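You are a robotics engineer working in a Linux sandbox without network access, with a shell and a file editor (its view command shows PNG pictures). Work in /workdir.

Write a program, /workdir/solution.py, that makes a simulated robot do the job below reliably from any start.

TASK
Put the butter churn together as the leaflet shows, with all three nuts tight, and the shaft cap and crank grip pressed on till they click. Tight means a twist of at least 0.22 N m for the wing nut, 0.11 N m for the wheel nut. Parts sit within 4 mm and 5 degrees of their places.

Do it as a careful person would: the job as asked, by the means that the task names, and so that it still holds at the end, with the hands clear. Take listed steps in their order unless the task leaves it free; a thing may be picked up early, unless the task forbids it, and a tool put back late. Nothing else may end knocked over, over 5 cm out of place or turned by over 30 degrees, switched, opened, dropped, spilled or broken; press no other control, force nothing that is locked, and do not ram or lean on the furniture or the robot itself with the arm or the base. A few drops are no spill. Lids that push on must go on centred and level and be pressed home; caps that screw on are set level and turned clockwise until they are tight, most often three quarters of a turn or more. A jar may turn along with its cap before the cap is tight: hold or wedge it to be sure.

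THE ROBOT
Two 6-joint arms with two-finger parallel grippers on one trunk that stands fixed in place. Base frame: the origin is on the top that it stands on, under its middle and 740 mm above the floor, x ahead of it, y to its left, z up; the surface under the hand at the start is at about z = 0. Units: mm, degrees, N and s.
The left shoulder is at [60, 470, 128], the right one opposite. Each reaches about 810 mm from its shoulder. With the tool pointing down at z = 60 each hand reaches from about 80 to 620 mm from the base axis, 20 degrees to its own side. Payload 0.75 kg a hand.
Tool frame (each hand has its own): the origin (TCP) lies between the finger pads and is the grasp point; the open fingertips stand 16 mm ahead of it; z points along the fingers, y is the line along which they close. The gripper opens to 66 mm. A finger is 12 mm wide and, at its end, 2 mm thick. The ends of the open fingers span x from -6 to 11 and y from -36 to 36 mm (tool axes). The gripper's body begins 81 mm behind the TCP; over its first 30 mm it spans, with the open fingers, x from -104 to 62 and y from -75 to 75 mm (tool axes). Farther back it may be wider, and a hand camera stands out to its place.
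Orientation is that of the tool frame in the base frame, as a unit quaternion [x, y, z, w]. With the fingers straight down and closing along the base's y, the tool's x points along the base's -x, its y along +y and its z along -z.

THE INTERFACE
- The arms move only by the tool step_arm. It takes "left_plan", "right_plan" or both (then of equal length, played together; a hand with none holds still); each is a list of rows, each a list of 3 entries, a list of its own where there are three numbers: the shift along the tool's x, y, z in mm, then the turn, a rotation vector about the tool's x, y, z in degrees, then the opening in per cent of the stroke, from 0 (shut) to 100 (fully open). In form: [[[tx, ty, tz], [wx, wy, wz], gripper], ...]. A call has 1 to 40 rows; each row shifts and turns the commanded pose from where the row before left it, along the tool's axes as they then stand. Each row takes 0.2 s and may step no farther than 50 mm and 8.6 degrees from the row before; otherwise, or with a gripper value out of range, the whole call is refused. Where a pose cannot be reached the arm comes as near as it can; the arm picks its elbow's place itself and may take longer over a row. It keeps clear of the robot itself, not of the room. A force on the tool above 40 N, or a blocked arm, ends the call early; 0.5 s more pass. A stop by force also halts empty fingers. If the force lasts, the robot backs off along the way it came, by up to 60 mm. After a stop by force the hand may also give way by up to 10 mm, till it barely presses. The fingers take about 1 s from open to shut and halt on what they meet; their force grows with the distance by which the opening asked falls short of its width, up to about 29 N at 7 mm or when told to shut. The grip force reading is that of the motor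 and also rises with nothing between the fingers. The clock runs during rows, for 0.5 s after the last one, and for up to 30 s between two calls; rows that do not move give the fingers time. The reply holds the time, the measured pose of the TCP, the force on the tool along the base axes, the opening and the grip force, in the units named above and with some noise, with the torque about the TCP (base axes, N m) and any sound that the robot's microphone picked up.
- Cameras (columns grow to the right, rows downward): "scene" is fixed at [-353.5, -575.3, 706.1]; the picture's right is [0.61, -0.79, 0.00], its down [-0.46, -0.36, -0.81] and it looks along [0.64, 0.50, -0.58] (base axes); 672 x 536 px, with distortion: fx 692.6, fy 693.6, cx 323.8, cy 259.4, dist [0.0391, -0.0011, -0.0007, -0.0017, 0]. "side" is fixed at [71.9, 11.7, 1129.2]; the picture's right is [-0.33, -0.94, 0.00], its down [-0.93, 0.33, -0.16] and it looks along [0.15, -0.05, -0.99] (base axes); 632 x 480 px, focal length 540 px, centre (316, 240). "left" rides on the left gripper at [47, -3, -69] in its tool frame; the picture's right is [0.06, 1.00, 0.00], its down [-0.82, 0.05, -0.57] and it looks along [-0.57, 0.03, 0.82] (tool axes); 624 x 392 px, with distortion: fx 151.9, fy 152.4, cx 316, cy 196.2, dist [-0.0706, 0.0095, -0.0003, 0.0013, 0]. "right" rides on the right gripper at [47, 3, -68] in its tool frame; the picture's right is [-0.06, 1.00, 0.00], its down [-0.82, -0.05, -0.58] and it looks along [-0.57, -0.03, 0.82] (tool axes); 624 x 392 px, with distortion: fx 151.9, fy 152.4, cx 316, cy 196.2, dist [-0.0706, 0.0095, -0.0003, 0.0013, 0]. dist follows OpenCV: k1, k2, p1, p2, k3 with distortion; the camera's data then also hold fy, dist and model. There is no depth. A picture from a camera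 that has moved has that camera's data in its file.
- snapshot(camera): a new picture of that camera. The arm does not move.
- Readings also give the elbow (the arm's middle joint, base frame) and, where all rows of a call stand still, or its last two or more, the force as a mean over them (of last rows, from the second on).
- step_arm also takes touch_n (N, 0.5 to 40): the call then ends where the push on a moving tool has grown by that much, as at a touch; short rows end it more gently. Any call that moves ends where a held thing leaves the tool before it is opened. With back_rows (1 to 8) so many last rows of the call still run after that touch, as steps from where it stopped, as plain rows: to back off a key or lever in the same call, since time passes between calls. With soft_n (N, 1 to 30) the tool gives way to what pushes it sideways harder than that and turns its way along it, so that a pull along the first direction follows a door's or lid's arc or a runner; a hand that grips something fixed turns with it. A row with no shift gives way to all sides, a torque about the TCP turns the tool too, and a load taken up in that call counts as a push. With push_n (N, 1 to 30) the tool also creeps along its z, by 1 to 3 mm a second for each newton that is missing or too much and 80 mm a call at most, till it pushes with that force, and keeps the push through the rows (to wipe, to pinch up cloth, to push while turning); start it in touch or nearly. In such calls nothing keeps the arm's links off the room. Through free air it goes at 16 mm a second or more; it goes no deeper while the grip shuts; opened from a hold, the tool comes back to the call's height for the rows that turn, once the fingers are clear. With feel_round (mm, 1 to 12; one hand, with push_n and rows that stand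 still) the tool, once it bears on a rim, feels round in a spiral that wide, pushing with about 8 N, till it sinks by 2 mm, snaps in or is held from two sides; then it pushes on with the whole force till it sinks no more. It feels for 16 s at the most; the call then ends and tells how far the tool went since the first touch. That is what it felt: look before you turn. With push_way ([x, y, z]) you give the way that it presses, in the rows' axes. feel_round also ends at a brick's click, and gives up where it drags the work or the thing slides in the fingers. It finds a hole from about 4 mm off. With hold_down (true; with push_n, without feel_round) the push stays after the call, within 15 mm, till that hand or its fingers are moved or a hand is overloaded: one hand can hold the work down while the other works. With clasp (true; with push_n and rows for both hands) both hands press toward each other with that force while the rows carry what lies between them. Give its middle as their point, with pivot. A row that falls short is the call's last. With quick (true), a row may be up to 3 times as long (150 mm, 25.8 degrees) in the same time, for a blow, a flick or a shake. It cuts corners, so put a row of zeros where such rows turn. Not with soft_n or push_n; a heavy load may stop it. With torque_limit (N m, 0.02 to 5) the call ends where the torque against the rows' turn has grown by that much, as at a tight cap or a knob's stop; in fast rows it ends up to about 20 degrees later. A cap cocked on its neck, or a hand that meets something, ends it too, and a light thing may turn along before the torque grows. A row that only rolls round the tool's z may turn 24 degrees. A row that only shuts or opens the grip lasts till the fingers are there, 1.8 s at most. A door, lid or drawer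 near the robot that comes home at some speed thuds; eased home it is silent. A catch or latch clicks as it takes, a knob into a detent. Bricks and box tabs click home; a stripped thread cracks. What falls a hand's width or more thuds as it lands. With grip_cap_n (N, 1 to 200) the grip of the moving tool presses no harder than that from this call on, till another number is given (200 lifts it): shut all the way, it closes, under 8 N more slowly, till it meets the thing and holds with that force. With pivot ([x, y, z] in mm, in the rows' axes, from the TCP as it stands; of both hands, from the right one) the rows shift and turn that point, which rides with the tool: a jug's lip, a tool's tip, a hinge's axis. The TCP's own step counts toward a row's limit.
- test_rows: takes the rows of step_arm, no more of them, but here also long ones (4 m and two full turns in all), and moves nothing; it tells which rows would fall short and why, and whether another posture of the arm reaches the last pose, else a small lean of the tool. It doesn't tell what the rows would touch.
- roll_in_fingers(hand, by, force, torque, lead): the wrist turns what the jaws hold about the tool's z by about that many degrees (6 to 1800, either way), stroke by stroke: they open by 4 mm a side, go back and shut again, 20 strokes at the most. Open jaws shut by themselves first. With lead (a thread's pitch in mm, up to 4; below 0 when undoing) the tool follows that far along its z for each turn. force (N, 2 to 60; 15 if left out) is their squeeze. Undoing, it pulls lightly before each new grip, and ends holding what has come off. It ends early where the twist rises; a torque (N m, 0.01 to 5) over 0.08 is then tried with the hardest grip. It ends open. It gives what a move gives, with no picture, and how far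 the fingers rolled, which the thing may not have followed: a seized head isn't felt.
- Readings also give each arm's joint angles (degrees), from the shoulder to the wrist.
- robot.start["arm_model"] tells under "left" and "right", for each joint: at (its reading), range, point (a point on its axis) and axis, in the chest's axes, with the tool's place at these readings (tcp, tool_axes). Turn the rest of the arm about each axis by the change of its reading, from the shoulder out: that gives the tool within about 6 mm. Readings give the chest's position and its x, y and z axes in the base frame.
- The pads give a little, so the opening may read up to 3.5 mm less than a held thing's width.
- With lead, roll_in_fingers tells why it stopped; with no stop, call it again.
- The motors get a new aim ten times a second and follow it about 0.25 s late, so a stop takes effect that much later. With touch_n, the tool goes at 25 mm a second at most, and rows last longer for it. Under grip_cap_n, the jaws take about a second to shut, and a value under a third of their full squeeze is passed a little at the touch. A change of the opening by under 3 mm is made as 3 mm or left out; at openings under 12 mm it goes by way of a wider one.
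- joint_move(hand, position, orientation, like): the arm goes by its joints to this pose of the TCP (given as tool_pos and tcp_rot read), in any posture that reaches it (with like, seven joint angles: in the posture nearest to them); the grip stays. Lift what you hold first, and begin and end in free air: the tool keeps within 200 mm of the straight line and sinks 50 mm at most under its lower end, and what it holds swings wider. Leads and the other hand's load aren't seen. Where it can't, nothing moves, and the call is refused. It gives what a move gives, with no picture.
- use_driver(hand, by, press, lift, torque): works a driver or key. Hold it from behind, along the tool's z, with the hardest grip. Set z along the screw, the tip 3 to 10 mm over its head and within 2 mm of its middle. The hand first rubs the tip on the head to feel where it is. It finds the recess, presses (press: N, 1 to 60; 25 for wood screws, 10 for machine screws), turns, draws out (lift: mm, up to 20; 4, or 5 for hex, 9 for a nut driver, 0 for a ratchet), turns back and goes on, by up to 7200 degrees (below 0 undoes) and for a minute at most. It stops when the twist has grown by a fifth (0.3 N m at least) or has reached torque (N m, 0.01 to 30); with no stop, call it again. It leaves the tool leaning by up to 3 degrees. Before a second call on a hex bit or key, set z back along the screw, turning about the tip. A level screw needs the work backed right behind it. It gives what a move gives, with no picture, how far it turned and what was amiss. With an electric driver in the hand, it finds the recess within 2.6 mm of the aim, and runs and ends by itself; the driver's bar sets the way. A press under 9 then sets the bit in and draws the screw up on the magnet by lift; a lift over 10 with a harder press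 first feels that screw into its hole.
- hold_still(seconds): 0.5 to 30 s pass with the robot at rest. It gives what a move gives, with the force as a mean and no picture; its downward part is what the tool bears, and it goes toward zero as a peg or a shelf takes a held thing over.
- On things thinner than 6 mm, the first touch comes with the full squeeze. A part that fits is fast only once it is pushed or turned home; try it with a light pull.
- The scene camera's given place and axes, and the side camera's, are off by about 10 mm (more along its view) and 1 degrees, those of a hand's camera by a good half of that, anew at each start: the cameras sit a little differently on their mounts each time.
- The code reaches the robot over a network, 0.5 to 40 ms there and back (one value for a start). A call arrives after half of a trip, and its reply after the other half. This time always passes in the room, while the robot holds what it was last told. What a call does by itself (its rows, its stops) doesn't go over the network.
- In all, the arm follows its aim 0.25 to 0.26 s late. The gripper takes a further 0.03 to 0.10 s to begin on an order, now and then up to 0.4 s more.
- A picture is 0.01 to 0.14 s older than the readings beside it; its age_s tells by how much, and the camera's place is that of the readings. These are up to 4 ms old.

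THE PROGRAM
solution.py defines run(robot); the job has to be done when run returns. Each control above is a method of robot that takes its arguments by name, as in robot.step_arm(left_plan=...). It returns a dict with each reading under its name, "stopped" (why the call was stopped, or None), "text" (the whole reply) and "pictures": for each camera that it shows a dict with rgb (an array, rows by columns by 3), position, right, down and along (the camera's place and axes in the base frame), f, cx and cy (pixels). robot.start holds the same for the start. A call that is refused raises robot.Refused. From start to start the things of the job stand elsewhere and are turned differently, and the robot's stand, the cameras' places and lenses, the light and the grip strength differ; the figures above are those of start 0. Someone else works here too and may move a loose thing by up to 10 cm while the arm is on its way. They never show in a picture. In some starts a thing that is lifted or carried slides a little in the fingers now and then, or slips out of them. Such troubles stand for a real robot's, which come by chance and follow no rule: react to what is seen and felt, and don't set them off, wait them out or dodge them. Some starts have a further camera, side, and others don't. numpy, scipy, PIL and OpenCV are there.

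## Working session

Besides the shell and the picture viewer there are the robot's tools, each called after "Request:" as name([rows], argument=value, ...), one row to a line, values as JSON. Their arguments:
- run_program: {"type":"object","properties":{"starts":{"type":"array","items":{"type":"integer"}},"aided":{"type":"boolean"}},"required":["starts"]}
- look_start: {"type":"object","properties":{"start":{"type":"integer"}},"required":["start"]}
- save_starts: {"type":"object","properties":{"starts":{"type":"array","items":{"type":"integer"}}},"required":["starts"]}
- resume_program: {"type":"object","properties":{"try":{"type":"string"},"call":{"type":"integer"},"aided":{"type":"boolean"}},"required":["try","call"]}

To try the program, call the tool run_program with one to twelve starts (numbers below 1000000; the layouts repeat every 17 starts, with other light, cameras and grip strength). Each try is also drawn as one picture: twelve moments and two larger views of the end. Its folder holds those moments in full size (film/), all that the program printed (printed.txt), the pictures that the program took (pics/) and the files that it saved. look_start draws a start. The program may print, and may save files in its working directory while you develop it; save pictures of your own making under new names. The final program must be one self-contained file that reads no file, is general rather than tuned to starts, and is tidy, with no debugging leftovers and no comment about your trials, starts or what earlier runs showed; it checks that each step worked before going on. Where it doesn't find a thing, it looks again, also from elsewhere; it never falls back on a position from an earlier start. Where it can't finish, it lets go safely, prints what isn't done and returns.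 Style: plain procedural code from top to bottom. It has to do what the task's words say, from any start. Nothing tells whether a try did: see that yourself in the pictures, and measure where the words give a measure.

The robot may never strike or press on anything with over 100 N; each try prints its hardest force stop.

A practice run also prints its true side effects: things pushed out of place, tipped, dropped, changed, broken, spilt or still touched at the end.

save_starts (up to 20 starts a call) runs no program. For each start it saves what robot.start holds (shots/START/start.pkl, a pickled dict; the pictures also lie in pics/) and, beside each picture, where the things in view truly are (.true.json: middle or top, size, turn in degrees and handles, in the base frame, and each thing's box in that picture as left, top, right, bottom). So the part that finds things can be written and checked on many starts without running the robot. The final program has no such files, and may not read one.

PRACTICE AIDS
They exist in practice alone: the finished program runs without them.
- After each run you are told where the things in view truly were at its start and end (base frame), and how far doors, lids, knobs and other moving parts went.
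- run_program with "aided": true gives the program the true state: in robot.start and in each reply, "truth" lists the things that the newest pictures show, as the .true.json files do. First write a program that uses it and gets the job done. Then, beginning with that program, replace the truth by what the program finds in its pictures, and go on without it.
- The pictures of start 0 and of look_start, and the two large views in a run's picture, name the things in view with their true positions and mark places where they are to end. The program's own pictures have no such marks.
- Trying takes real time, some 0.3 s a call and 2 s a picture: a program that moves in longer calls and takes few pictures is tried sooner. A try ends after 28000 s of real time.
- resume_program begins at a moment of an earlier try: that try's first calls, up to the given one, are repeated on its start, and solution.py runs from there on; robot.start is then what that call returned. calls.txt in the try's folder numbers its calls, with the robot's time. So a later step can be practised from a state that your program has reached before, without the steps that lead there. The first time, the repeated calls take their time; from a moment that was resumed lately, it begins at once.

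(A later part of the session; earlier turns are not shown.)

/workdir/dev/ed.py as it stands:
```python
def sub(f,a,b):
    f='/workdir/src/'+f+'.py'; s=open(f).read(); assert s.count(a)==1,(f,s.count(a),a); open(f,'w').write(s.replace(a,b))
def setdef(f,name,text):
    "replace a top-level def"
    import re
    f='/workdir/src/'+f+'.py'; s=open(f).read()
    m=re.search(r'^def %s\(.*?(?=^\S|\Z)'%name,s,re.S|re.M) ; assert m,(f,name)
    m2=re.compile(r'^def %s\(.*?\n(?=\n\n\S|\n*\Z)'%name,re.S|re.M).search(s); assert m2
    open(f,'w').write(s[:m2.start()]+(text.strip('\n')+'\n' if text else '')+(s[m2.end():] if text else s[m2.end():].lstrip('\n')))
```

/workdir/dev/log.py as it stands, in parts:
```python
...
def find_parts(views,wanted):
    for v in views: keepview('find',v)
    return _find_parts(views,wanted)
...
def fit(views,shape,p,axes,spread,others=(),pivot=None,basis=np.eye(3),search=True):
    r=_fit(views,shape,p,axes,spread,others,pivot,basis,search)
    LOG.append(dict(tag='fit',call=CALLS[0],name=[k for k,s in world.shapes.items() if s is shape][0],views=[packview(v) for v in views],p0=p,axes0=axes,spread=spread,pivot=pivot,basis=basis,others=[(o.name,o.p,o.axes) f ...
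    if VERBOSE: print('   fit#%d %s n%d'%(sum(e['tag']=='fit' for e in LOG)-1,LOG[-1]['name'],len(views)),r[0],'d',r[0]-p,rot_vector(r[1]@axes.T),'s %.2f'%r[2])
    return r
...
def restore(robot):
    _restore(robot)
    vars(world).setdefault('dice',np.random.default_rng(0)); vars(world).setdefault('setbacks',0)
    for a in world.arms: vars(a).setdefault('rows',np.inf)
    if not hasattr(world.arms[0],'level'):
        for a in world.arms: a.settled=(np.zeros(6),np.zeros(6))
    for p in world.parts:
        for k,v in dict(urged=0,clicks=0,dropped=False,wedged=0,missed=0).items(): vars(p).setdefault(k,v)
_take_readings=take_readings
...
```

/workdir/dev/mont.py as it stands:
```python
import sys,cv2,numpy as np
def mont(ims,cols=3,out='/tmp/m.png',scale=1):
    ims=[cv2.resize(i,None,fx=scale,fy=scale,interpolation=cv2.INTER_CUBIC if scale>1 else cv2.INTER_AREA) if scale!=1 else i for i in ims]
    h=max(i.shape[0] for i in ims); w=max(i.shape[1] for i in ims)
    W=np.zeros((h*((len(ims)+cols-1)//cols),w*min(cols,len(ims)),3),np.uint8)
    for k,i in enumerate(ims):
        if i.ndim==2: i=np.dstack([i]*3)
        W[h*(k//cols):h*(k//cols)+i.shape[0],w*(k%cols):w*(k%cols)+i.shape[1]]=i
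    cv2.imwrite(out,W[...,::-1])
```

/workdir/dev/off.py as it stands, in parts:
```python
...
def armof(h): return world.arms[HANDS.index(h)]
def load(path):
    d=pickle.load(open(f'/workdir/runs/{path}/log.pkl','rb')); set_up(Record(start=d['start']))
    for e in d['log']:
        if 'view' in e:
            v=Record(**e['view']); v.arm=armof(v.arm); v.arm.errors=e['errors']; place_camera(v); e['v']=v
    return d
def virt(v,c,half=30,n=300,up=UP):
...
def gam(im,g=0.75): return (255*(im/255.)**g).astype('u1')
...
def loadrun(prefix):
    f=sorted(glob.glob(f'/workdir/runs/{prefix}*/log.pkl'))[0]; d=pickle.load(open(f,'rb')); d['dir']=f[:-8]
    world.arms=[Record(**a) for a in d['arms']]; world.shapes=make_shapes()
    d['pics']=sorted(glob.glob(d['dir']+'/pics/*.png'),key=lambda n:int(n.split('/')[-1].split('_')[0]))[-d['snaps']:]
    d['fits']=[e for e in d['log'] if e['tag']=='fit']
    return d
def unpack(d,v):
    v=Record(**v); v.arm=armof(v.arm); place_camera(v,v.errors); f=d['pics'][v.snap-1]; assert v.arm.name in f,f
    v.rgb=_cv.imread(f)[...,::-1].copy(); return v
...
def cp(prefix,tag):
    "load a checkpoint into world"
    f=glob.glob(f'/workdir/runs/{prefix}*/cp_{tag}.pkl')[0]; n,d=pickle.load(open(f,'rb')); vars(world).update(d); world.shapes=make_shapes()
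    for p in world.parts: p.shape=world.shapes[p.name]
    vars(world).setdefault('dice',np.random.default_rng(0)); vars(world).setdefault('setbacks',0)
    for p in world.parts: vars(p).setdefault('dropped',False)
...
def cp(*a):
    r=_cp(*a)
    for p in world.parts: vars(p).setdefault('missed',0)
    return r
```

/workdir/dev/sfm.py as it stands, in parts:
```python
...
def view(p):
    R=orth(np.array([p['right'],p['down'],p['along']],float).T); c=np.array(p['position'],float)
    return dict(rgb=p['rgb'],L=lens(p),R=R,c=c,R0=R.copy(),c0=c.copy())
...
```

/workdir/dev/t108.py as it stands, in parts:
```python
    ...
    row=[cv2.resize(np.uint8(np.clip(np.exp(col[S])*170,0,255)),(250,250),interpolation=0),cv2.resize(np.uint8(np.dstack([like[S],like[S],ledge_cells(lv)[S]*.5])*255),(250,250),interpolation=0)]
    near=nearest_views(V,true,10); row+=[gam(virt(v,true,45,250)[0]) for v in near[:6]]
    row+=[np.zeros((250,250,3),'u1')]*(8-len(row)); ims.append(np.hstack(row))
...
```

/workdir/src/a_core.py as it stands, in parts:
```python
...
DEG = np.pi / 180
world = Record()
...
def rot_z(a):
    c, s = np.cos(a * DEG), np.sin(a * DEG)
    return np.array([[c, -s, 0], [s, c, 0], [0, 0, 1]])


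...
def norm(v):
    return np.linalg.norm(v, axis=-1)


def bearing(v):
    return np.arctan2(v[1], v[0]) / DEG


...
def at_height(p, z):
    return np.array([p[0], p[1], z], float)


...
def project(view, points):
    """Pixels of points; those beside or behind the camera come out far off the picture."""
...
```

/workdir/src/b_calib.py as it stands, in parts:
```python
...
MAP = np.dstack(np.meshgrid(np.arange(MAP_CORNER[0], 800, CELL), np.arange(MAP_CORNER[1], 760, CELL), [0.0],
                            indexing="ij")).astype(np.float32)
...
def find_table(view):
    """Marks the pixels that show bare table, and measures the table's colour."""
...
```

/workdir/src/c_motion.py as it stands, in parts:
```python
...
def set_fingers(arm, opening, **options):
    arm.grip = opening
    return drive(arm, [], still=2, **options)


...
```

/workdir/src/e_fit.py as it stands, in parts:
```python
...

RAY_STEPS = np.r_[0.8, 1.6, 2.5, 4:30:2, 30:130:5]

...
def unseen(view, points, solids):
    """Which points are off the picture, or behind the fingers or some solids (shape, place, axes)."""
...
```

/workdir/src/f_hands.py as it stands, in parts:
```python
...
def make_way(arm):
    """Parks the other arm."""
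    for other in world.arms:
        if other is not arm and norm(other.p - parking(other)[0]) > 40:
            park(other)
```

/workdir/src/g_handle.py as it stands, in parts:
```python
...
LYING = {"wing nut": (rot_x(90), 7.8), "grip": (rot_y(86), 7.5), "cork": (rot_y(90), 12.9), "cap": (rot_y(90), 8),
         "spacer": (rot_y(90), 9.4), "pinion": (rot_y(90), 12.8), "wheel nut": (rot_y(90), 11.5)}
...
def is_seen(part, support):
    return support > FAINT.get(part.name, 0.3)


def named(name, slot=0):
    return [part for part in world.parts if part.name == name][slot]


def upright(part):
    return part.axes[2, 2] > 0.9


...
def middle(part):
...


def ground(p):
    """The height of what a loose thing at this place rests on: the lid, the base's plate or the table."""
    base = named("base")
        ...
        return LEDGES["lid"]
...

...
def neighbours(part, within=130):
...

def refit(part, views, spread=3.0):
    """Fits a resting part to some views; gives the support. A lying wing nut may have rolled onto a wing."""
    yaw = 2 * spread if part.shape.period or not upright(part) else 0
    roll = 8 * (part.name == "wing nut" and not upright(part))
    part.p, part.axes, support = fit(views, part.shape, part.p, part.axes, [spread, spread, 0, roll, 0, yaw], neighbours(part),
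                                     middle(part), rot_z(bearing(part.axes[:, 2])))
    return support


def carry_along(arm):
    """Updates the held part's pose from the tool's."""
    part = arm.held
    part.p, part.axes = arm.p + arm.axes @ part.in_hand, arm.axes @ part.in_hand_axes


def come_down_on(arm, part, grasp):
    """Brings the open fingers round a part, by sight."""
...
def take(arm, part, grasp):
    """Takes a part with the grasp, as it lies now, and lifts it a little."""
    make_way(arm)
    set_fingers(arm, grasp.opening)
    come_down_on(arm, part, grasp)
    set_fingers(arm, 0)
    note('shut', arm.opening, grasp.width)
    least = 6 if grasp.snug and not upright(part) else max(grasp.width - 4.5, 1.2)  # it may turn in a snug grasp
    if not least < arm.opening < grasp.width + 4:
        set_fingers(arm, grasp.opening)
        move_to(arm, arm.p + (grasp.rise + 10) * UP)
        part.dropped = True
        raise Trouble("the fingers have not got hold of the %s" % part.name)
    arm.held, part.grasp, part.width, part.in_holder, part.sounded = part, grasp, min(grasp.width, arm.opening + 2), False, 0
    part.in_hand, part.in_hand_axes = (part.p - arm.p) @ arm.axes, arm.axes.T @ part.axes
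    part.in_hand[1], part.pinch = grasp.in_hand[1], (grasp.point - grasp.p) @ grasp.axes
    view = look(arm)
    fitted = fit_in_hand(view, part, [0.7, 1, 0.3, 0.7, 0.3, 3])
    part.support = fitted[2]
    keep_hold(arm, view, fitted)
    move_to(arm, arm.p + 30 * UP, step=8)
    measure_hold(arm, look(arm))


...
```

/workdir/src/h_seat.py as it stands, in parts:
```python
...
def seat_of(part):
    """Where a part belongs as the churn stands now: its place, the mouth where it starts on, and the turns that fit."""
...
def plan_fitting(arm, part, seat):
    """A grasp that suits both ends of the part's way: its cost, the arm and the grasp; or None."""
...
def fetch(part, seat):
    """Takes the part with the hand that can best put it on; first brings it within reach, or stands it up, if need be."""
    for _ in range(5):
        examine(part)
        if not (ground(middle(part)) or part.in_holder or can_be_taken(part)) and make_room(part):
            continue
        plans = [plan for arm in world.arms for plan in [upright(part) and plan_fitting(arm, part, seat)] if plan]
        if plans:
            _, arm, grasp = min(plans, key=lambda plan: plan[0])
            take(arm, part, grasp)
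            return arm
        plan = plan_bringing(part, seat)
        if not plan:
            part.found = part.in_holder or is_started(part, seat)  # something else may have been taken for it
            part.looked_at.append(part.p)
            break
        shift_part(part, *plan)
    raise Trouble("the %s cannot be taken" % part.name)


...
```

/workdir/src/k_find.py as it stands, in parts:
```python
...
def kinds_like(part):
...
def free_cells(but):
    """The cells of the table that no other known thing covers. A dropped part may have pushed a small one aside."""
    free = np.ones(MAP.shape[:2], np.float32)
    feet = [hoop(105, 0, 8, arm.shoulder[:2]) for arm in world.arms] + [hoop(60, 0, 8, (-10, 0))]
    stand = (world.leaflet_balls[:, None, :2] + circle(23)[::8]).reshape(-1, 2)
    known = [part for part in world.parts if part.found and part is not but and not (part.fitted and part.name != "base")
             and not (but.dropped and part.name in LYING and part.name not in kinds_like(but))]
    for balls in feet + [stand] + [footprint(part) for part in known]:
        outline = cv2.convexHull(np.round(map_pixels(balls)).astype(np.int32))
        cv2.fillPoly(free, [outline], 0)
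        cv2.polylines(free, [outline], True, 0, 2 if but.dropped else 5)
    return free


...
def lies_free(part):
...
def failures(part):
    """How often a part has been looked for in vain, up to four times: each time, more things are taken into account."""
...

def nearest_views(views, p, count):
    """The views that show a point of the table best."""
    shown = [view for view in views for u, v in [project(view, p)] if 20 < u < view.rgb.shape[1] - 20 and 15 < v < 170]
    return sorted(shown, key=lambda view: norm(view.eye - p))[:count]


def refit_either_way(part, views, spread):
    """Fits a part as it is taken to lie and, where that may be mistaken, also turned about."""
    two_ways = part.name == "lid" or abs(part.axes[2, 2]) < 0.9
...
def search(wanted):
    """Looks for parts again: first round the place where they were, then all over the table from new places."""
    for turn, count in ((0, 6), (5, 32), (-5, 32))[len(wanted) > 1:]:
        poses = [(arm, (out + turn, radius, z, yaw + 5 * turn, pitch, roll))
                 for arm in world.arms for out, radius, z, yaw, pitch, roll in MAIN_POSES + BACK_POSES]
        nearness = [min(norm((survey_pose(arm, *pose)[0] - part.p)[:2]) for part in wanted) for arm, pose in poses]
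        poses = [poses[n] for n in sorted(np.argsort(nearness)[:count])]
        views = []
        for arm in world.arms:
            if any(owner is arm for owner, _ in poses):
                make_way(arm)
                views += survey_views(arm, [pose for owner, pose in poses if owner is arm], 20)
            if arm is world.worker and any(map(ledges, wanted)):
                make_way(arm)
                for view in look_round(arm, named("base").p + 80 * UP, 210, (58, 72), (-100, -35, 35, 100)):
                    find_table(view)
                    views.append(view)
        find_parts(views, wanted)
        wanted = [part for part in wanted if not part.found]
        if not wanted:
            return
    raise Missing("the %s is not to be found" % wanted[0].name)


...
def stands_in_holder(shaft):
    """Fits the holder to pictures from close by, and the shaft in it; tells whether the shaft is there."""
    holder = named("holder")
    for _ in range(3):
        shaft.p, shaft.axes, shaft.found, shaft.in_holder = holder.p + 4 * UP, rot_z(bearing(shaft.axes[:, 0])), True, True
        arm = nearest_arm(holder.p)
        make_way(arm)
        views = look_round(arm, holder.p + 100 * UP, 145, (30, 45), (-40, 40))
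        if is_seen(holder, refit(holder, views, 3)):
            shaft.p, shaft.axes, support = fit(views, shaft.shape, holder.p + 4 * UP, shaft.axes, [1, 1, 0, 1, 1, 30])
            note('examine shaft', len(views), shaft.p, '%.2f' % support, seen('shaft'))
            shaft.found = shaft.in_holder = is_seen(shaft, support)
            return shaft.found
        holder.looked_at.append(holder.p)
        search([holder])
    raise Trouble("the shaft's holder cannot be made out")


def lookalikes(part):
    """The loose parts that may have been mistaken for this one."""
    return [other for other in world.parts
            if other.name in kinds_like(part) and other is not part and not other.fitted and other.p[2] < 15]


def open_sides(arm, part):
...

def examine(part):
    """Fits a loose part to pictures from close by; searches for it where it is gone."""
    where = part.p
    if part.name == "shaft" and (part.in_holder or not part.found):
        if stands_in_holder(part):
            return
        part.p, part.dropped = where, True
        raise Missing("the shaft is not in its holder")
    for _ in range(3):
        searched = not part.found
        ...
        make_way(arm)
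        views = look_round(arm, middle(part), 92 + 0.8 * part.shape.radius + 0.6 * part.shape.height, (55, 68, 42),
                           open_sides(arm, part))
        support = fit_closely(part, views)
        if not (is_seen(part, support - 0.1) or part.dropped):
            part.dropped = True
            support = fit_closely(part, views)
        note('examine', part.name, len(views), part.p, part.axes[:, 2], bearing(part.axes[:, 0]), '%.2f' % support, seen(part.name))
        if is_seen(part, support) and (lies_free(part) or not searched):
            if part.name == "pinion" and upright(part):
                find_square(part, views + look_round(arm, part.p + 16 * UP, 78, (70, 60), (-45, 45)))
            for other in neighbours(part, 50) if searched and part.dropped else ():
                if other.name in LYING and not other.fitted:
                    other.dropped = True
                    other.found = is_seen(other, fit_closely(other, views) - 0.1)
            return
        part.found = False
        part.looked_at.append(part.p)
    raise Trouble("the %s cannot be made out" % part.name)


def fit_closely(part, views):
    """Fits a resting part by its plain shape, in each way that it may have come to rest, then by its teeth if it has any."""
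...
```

View /tmp/m.png

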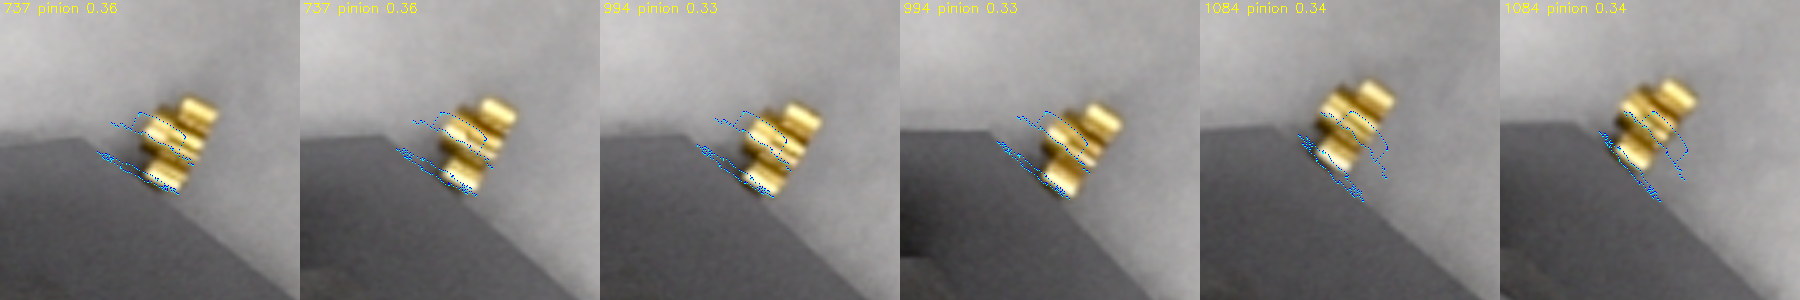

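```bash
cd /workdir; python3 - <<'E'
exec(open('dev/ed.py').read())
sub('e_fit','RAY_STEPS = np.r_[0.8, 1.6, 2.5, 4:30:2, 30:130:5]','RAY_STEPS = np.r_[0.8, 1.6, 2.5, 4:30:2, 30:130:5, 130:210:11]')
setdef('k_find','nearest_views','''
def nearest_views(views, p, count):
    """The views that show a point best."""
    churn = [(part.shape, part.p, part.axes) for part in world.parts if part.fitted]
    shown = [view for view in views for u, v in [project(view, p)]
             if 20 < u < view.rgb.shape[1] - 20 and 15 < v < 170 and not (churn and unseen(view, p[None], churn)[0])]
    return sorted(shown, key=lambda view: norm(view.eye - p))[:count]
''')
sub('k_find','''             and not (but.dropped and part.name in LYING and part.name not in kinds_like(but))]''',
'''             and not (but.dropped and failures(but) and part.name in LYING and part.name not in kinds_like(but))]''')
sub('k_find','''    for turn, count in ((0, 6), (5, 32), (-5, 32))[len(wanted) > 1:]:''','''    for turn, count in ((0, 6), (5, 32), (-5, 32))[len(wanted) > 1 or len(wanted[0].looked_at) % 3 == 2:]:''')
setdef('k_find','lookalikes','''
def lookalikes(part):
    """The loose parts that may have been mistaken for this one, as long as no hand has held it."""
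    return [other for other in world.parts if other.name in kinds_like(part) and not hasattr(part, "grasp")
            and other is not part and not other.fitted and other.p[2] < 15]
''')
sub('k_find','''def examine(part):
''','''def is_genuine(part, views, support):
    """Tells whether what a search has turned up is the part and no other thing. One that fell may have moved its neighbours."""
    if not (part.dropped and part.name in LYING):
        return lies_free(part)
    others, part.found = [other for other in neighbours(part, 50) if other.name in LYING and not other.fitted], False
    for other in others:
        other.dropped = True
        other.found = is_seen(other, fit_closely(other, views) - 0.1)
    part.found = (is_seen(part, support - 0.1) and lies_free(part)
                  and not any(other.found and norm(middle(other) - middle(part)) < 15 for other in others))
    return part.found


def examine(part):
''')
sub('k_find','''        if is_seen(part, support) and (lies_free(part) or not searched):''','''        if is_seen(part, support) and (not searched or is_genuine(part, views, support)):''')
sub('k_find','''            for other in neighbours(part, 50) if searched and part.dropped else ():
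                if other.name in LYING and not other.fitted:
                    other.dropped = True
                    other.found = is_seen(other, fit_closely(other, views) - 0.1)
            return
        part.found = False
        part.looked_at.append(part.p)
''','''            return
        part.looked_at.append(part.p)
        part.found, part.p = False, where
''')
E
grep -n "looked_at" src/*.py
```

```text
src/h_seat.py:109:            part.looked_at.append(part.p)
src/k_find.py:127:    return min(len(part.looked_at) + part.missed, 4)
src/k_find.py:148:    for spot in part.looked_at:
src/k_find.py:195:                     - 0.4 * sum(norm(guess.p - p) < 25 for p in part.looked_at)
src/k_find.py:214:    for turn, count in ((0, 6), (5, 32), (-5, 32))[len(wanted) > 1 or len(wanted[0].looked_at) % 3 == 2:]:
src/k_find.py:282:        holder.looked_at.append(holder.p)
src/k_find.py:325:            search([part] + (lookalikes(part) if len(part.looked_at) + world.setbacks > 1 and part.looked_at else []))
src/k_find.py:339:        part.looked_at.append(part.p)
src/m_steps.py:207:                          fitted=False, dropped=False, looked_at=[], missed=0, urged=0, clicks=0, in_holder=name == "shaft")
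```

```bash
cd /workdir; python3 - <<'E'
exec(open('dev/ed.py').read())
setdef('g_handle','refit','''
def refit(part, views, spread=3.0):
    """Fits a resting part to some views; gives the support.

    A lying wing nut may have rolled onto a wing, and a part that fell on the churn may lean on something."""
    yaw = 2 * spread if part.shape.period or not upright(part) else 0
    lean = 8 * (part.name in LYING and ground(middle(part)) > 0)
    roll = max(lean, 8 * (part.name == "wing nut" and not upright(part)))
    part.p, part.axes, support = fit(views, part.shape, part.p, part.axes, [spread, spread, lean / 8, roll, lean, yaw],
                                     neighbours(part), middle(part), rot_z(bearing(part.axes[:, 2])))
    if lean and part.axes[2, 2] > np.cos(5 * DEG):
        part.axes = rot_z(bearing(part.axes[:, 0]))
    return support
''')
sub('g_handle','''    make_way(arm)
    set_fingers(arm, grasp.opening)
    come_down_on(arm, part, grasp)
''','''    make_way(arm)
    set_fingers(arm, grasp.opening)
    part.fumbles += 1
    come_down_on(arm, part, grasp)
''')
sub('g_handle','''    arm.held, part.grasp, part.width, part.in_holder, part.sounded = part, grasp, min(grasp.width, arm.opening + 2), False, 0
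''','''    arm.held, part.grasp, part.width = part, grasp, min(grasp.width, arm.opening + 2)
    part.in_holder, part.sounded, part.fumbles = False, 0, 0
''')
sub('k_find','''    for _ in range(3):
        searched = not part.found
''','''    if part.name in LYING and part.fumbles > 2:  # something else may have been taken for it
        part.found, part.fumbles = False, 0
        part.looked_at.append(part.p)
    for _ in range(3):
        searched = not part.found
''')
sub('h_seat','''for plan in [upright(part) and plan_fitting(arm, part, seat)] if plan]''','''for plan in [part.axes[2, 2] > 0.99 and plan_fitting(arm, part, seat)] if plan]''')
sub('m_steps','''                          fitted=False, dropped=False, looked_at=[], missed=0, urged=0, clicks=0, in_holder=name == "shaft")''','''                          fitted=False, dropped=False, in_holder=name == "shaft", looked_at=[], missed=0, fumbles=0, urged=0,
                          clicks=0)''')
E
sed -i "s/for p in world.parts: vars(p).setdefault('missed',0)/for p in world.parts: vars(p).setdefault('missed',0); vars(p).setdefault('fumbles',0)/" dev/off.py; sed -i "s/wedged=0,missed=0/wedged=0,missed=0,fumbles=0/" dev/log.py
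cat > dev/t110.py <<'E'
exec(open('/workdir/dev/off.py').read())
import re
CASES=[('058_start177','s8','wing nut',0,652,'(-88,33) up'),('058_start175','s12','pinion',0,984,'(83,47) up'),('058_start174','s9','wing nut',1,843,'(-90,-21) t157'),('058_start166','s9','wing nut',1,713,'(-58,3) t16 lid'),
('058_start169','s8','wing nut',0,771,'(87,-33)'),('058_start169','s9','wing nut',1,1063,'(-71,-27)'),('058_start165','s9','wing nut',1,1160,'(54,8) t9 lid'),('058_start165','s8','wing nut',0,708,'table 346,-201'),
('058_start173','s13','cap',0,1467,'table 310,175'),('058_start167','s17','grip',0,1532,'on wheel (-17,-69)'),('058_start175','s9','wing nut',1,664,'(18,-50) lid'),('058_start168','s17','grip',0,1460,'table 193,-8')]
for run,step,name,slot,after,true in CASES[int(sys.argv[1])::2]:
    d=loadrun(run); F=[e for e in d['log'] if e['tag']=='find']
    cs=[e['call'] for e in F if e['call']>after]
    if not cs: print(run,'no views'); continue
    c=min(cs); V=[unpack(d,e['view']) for e in F if e['call']==c]
    for v in V: find_table(v)
    cp(run,step)
    for v in V: v.arm=armof(v.arm.name)
    part=named(name,slot); part.dropped=True; part.found=False; part.p=at_height(seat_of(part).p,200)
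    G=[]; note=lambda *a:G.append(a); t=time.time(); find_parts(V,[part])
    print(run,name,true,len(V),'->',part.found,part.p,part.axes[:,2],'rel',(middle(part)-named('base').p)@named('base').axes,'%.1fs'%(time.time()-t))
    print('      ',[(tuple(a[2].round().astype(int).tolist()),a[3],a[4]) for a in G if a[0]=='guess'][:5],flush=True)
E
python3 dev/t110.py 0 > /tmp/a.txt 2>&1 & python3 dev/t110.py 1 > /tmp/b.txt 2>&1; wait; cat /tmp/a.txt /tmp/b.txt
```

```text
058_start177 wing nut (-88,33) up 34 -> True [331.28  34.13  10.65] [0. 0. 1.] rel [-87.7   32.62  16.3 ] 25.9s
       [((331, 34, 11), '0.54 0.39', 6), ((333, 30, 21), '0.39 0.23', 6), ((335, 27, 19), '0.32 0.24', 6), ((298, 115, 139), '0.21 0.09', 6), ((305, 131, 146), '0.09 0.06', 6)]
058_start174 wing nut (-90,-21) t157 10 -> True [780.83  92.25  12.61] [-0.53 -0.65 -0.54] rel [ -88.35 -509.33    9.54] 15.5s
       [((776, 94, 8), '0.46 0.21', 1), ((771, 93, 0), '0.45 0.24', 1), ((781, 92, 13), '0.45 0.29', 1), ((222, 158, 10), '0.35 0.19', 2), ((215, 158, 22), '0.26 0.20', 2)]
058_start169 wing nut (87,-33) 10 -> True [266.68 -11.33  10.88] [0. 0. 1.] rel [-87.46  31.54  16.53] 18.4s
       [((267, -11, 11), '0.69 0.43', 5), ((262, -8, 24), '0.47 0.23', 5), ((262, -6, 16), '0.38 0.20', 5), ((287, 88, 140), '0.12 0.09', 3), ((237, 69, 139), '0.09 0.14', 5)]
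058_start165 wing nut (54,8) t9 lid 10 -> True [293.77 169.84 140.21] [ 0.03 -0.15  0.99] rel [ 54.28   6.59 145.8 ] 12.7s
       [((294, 170, 140), '0.68 0.47', 5)]
058_start173 cap table 310,175 10 -> True [571.32 154.26   8.  ] [ 0.03 -1.    0.  ] rel [-173.28 -239.18    8.  ] 10.5s
       [((772, 58, 8), '0.58 0.47', 1), ((572, -323, 0), '0.57 0.15', 1), ((573, -323, 14), '0.57 0.11', 1), ((563, -323, 8), '0.57 0.37', 1), ((570, 147, 0), '0.55 0.25', 3)]
058_start175 wing nut (18,-50) lid 10 -> True [225.16  45.3  139.31] [0. 0. 1.] rel [-18.58  50.47 144.96] 9.3s
       [((697, -115, 8), '0.71 0.25', 2), ((700, -114, 13), '0.66 0.17', 2), ((705, -112, 0), '0.61 0.09', 2), ((678, 7, 0), '0.52 0.12', 2), ((687, 9, 13), '0.47 0.15', 2)]
058_start175 pinion (83,47) up 10 -> True [340.86  18.67  10.15] [ 0.1  -0.05  0.99] rel [-84.79 -50.34  18.11] 17.8s
       [((338, 11, 24), '0.64 0.24', 3), ((342, 17, 27), '0.62 0.35', 3), ((688, 16, 13), '0.62 0.07', 1), ((684, 5, 17), '0.61 0.19', 1), ((341, 19, 10), '0.57 0.41', 3)]
058_start166 wing nut (-58,3) t16 lid 10 -> True [684.51 -34.42  12.65] [-0.77 -0.33 -0.55] rel [  21.85 -436.34    9.54] 18.7s
       [((465, 314, 0), '0.70 0.06', 2), ((466, 314, 13), '0.70 0.04', 1), ((685, -34, 13), '0.66 0.23', 2), ((668, -49, 8), '0.63 0.17', 2), ((679, -33, 0), '0.59 0.17', 2)]
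058_start169 wing nut (-71,-27) 10 -> True [222.46 139.86  10.71] [0. 0. 1.] rel [70.11 27.68 16.36] 11.4s
       [((222, 140, 11), '0.50 0.52', 4)]
058_start165 wing nut table 346,-201 10 -> False [361.87  61.47 200.  ] [-0.25 -0.97 -0.  ] rel [-76.17   4.02 200.  ] 14.6s
       [((345, -182, 0), '0.29 0.00', 0), ((345, -187, 13), '0.22 0.00', 0), ((341, -186, 8), '0.18 0.00', 0), ((299, 108, 138), '0.09 0.08', 4), ((322, 115, 139), '0.08 0.00', 0)]
058_start167 grip on wheel (-17,-69) 10 -> True [344.14  99.54 139.83] [-0.12  0.22  0.97] rel [-20.22 -48.02 163.07] 19.1s
       [((344, 100, 140), '0.45 0.46', 3), ((346, 117, 10), '0.40 0.41', 3), ((333, 53, 10), '0.27 0.02', 4), ((339, 96, 140), '0.24 0.13', 5), ((363, 91, 17), '0.23 0.37', 2)]
058_start168 no views
```

```bash
cd /workdir; python3 - <<'E'
exec(open('dev/ed.py').read())
sub('k_find','''    """The cells of the table that no other known thing covers. A dropped part may have pushed a small one aside."""
    free = np.ones(MAP.shape[:2], np.float32)
''','''    """The cells within reach that no other known thing covers. A dropped part may have pushed a small one aside."""
    free = np.float32(np.min([norm((MAP - arm.shoulder)[..., :2]) for arm in world.arms], 0) < 705)
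''')
E
python3 - <<'E'
import json,glob,numpy as np,pickle
R=[]
for f in glob.glob('/workdir/shots/*/pics/*.true.json'):
    for t in json.load(open(f)) if isinstance(json.load(open(f)),list) else []:
        if 'centre' in t and t['name']!='leaflet':
            c=t['centre']; R.append((round(min(np.hypot(c[0]-60,c[1]-470),np.hypot(c[0]-60,c[1]+470))),t['name']))
print(len(R),sorted(set(R))[-12:])
E
python3 dev/t110.py 0 > /tmp/a.txt 2>&1 & python3 dev/t110.py 1 > /tmp/b.txt 2>&1; wait; cat /tmp/a.txt /tmp/b.txt | grep -A1 "174\|166\|173"
```

```text
0 []
058_start174 wing nut (-90,-21) t157 10 -> False [247.54 142.44 200.  ] [0. 0. 1.] rel [ 71.51  -0.86 205.65] 14.5s
       [((222, 158, 10), '0.35 0.19', 2), ((215, 158, 22), '0.26 0.20', 2), ((215, 155, 18), '0.19 0.25', 2), ((268, 1, 139), '0.12 0.28', 1), ((262, -1, 147), '0.11 0.00', 0)]
--
058_start173 cap table 310,175 10 -> True [571.32 154.26   8.  ] [ 0.03 -1.    0.  ] rel [-173.28 -239.18    8.  ] 10.5s
       [((572, -323, 0), '0.57 0.15', 1), ((573, -323, 14), '0.57 0.11', 1), ((563, -323, 8), '0.57 0.37', 1), ((570, 147, 0), '0.55 0.25', 3), ((570, 146, 14), '0.55 0.23', 3)]
--
058_start166 wing nut (-58,3) t16 lid 10 -> True [685.74 257.1   12.68] [ 0.83 -0.03 -0.55] rel [ 302.03 -349.34    9.54] 18.5s
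       [((465, 314, 0), '0.70 0.06', 2), ((466, 314, 13), '0.70 0.04', 1), ((473, 312, 8), '0.58 0.11', 2), ((285, 141, 141), '0.55 0.26', 6), ((697, 252, 0), '0.52 0.16', 2)]
```

```bash
cd /workdir; python3 - <<'E'
import json,glob,numpy as np
f=glob.glob('/workdir/shots/*/pics/*.true.json'); print(len(f)); j=json.load(open(f[0])); print(type(j),str(j)[:300])
R=[]
for x in f:
    j=json.load(open(x)); j=j if isinstance(j,list) else next(v for v in j.values() if isinstance(v,list))
    for t in j:
        c=t.get('centre') or t.get('middle')
        if c and t['name']!='leaflet': R.append((round(min(np.hypot(c[0]-60,c[1]-470),np.hypot(c[0]-60,c[1]+470))),t['name']))
print(len(R),sorted(set(R))[-12:])
E
cat > dev/t111.py <<'E'
exec(open('/workdir/dev/off.py').read())
ims=[]
for run,step,after,pts in (('058_start166','s9',713,[(285,141,146),(686,257,8),(465,314,8)]),('058_start173','s13',1467,[(571,154,8),(568,-323,8),(311,175,8)]),('058_start174','s9',843,[(220,157,15)])):
    d=loadrun(run); F=[e for e in d['log'] if e['tag']=='find']
    c=min(e['call'] for e in F if e['call']>after)
    V=[unpack(d,e['view']) for e in F if e['call']==c]
    cp(run,step)
    for v in V: v.arm=armof(v.arm.name)
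    for p in pts:
        p=np.array(p,float); near=nearest_views(V,p,3); row=[gam(virt(v,p,45,220)[0]) for v in near]
        row+=[np.zeros((220,220,3),'u1')]*(3-len(row)); ims.append(np.hstack(row))
ims+=[ims[0]*0]*(9-len(ims))
cv2.imwrite('/tmp/m.png',np.vstack([np.hstack(ims[k:k+3]) for k in (0,3,6)])[...,::-1])
E
python3 dev/t111.py
```

```text
112
<class 'dict'> {'time_s': 0.0, 'things': [{'name': 'churn base', 'centre': [345.0, 8.0, 74.0], 'size': [190.0, 130.0, 148.0], 'yaw': 163.0, 'tilt': 0, 'foot_top_z': [0.0, 148.0], 'box': [302, 244, 359, 322]}, {'name': 'churn jar', 'centre': [234.0, 219.0, 56.0], 'size': [104.0, 104.0, 112.0], 'yaw': 54.0, 'tilt': 
1792 [(572, 'wing nut'), (581, 'churn base'), (588, 'wing nut'), (589, 'wing nut'), (590, 'cork stopper'), (591, 'wing nut'), (594, 'crank grip'), (604, 'churn paddle'), (605, 'churn paddle'), (611, 'wing nut'), (637, 'churn paddle'), (658, 'crank wheel')]
```

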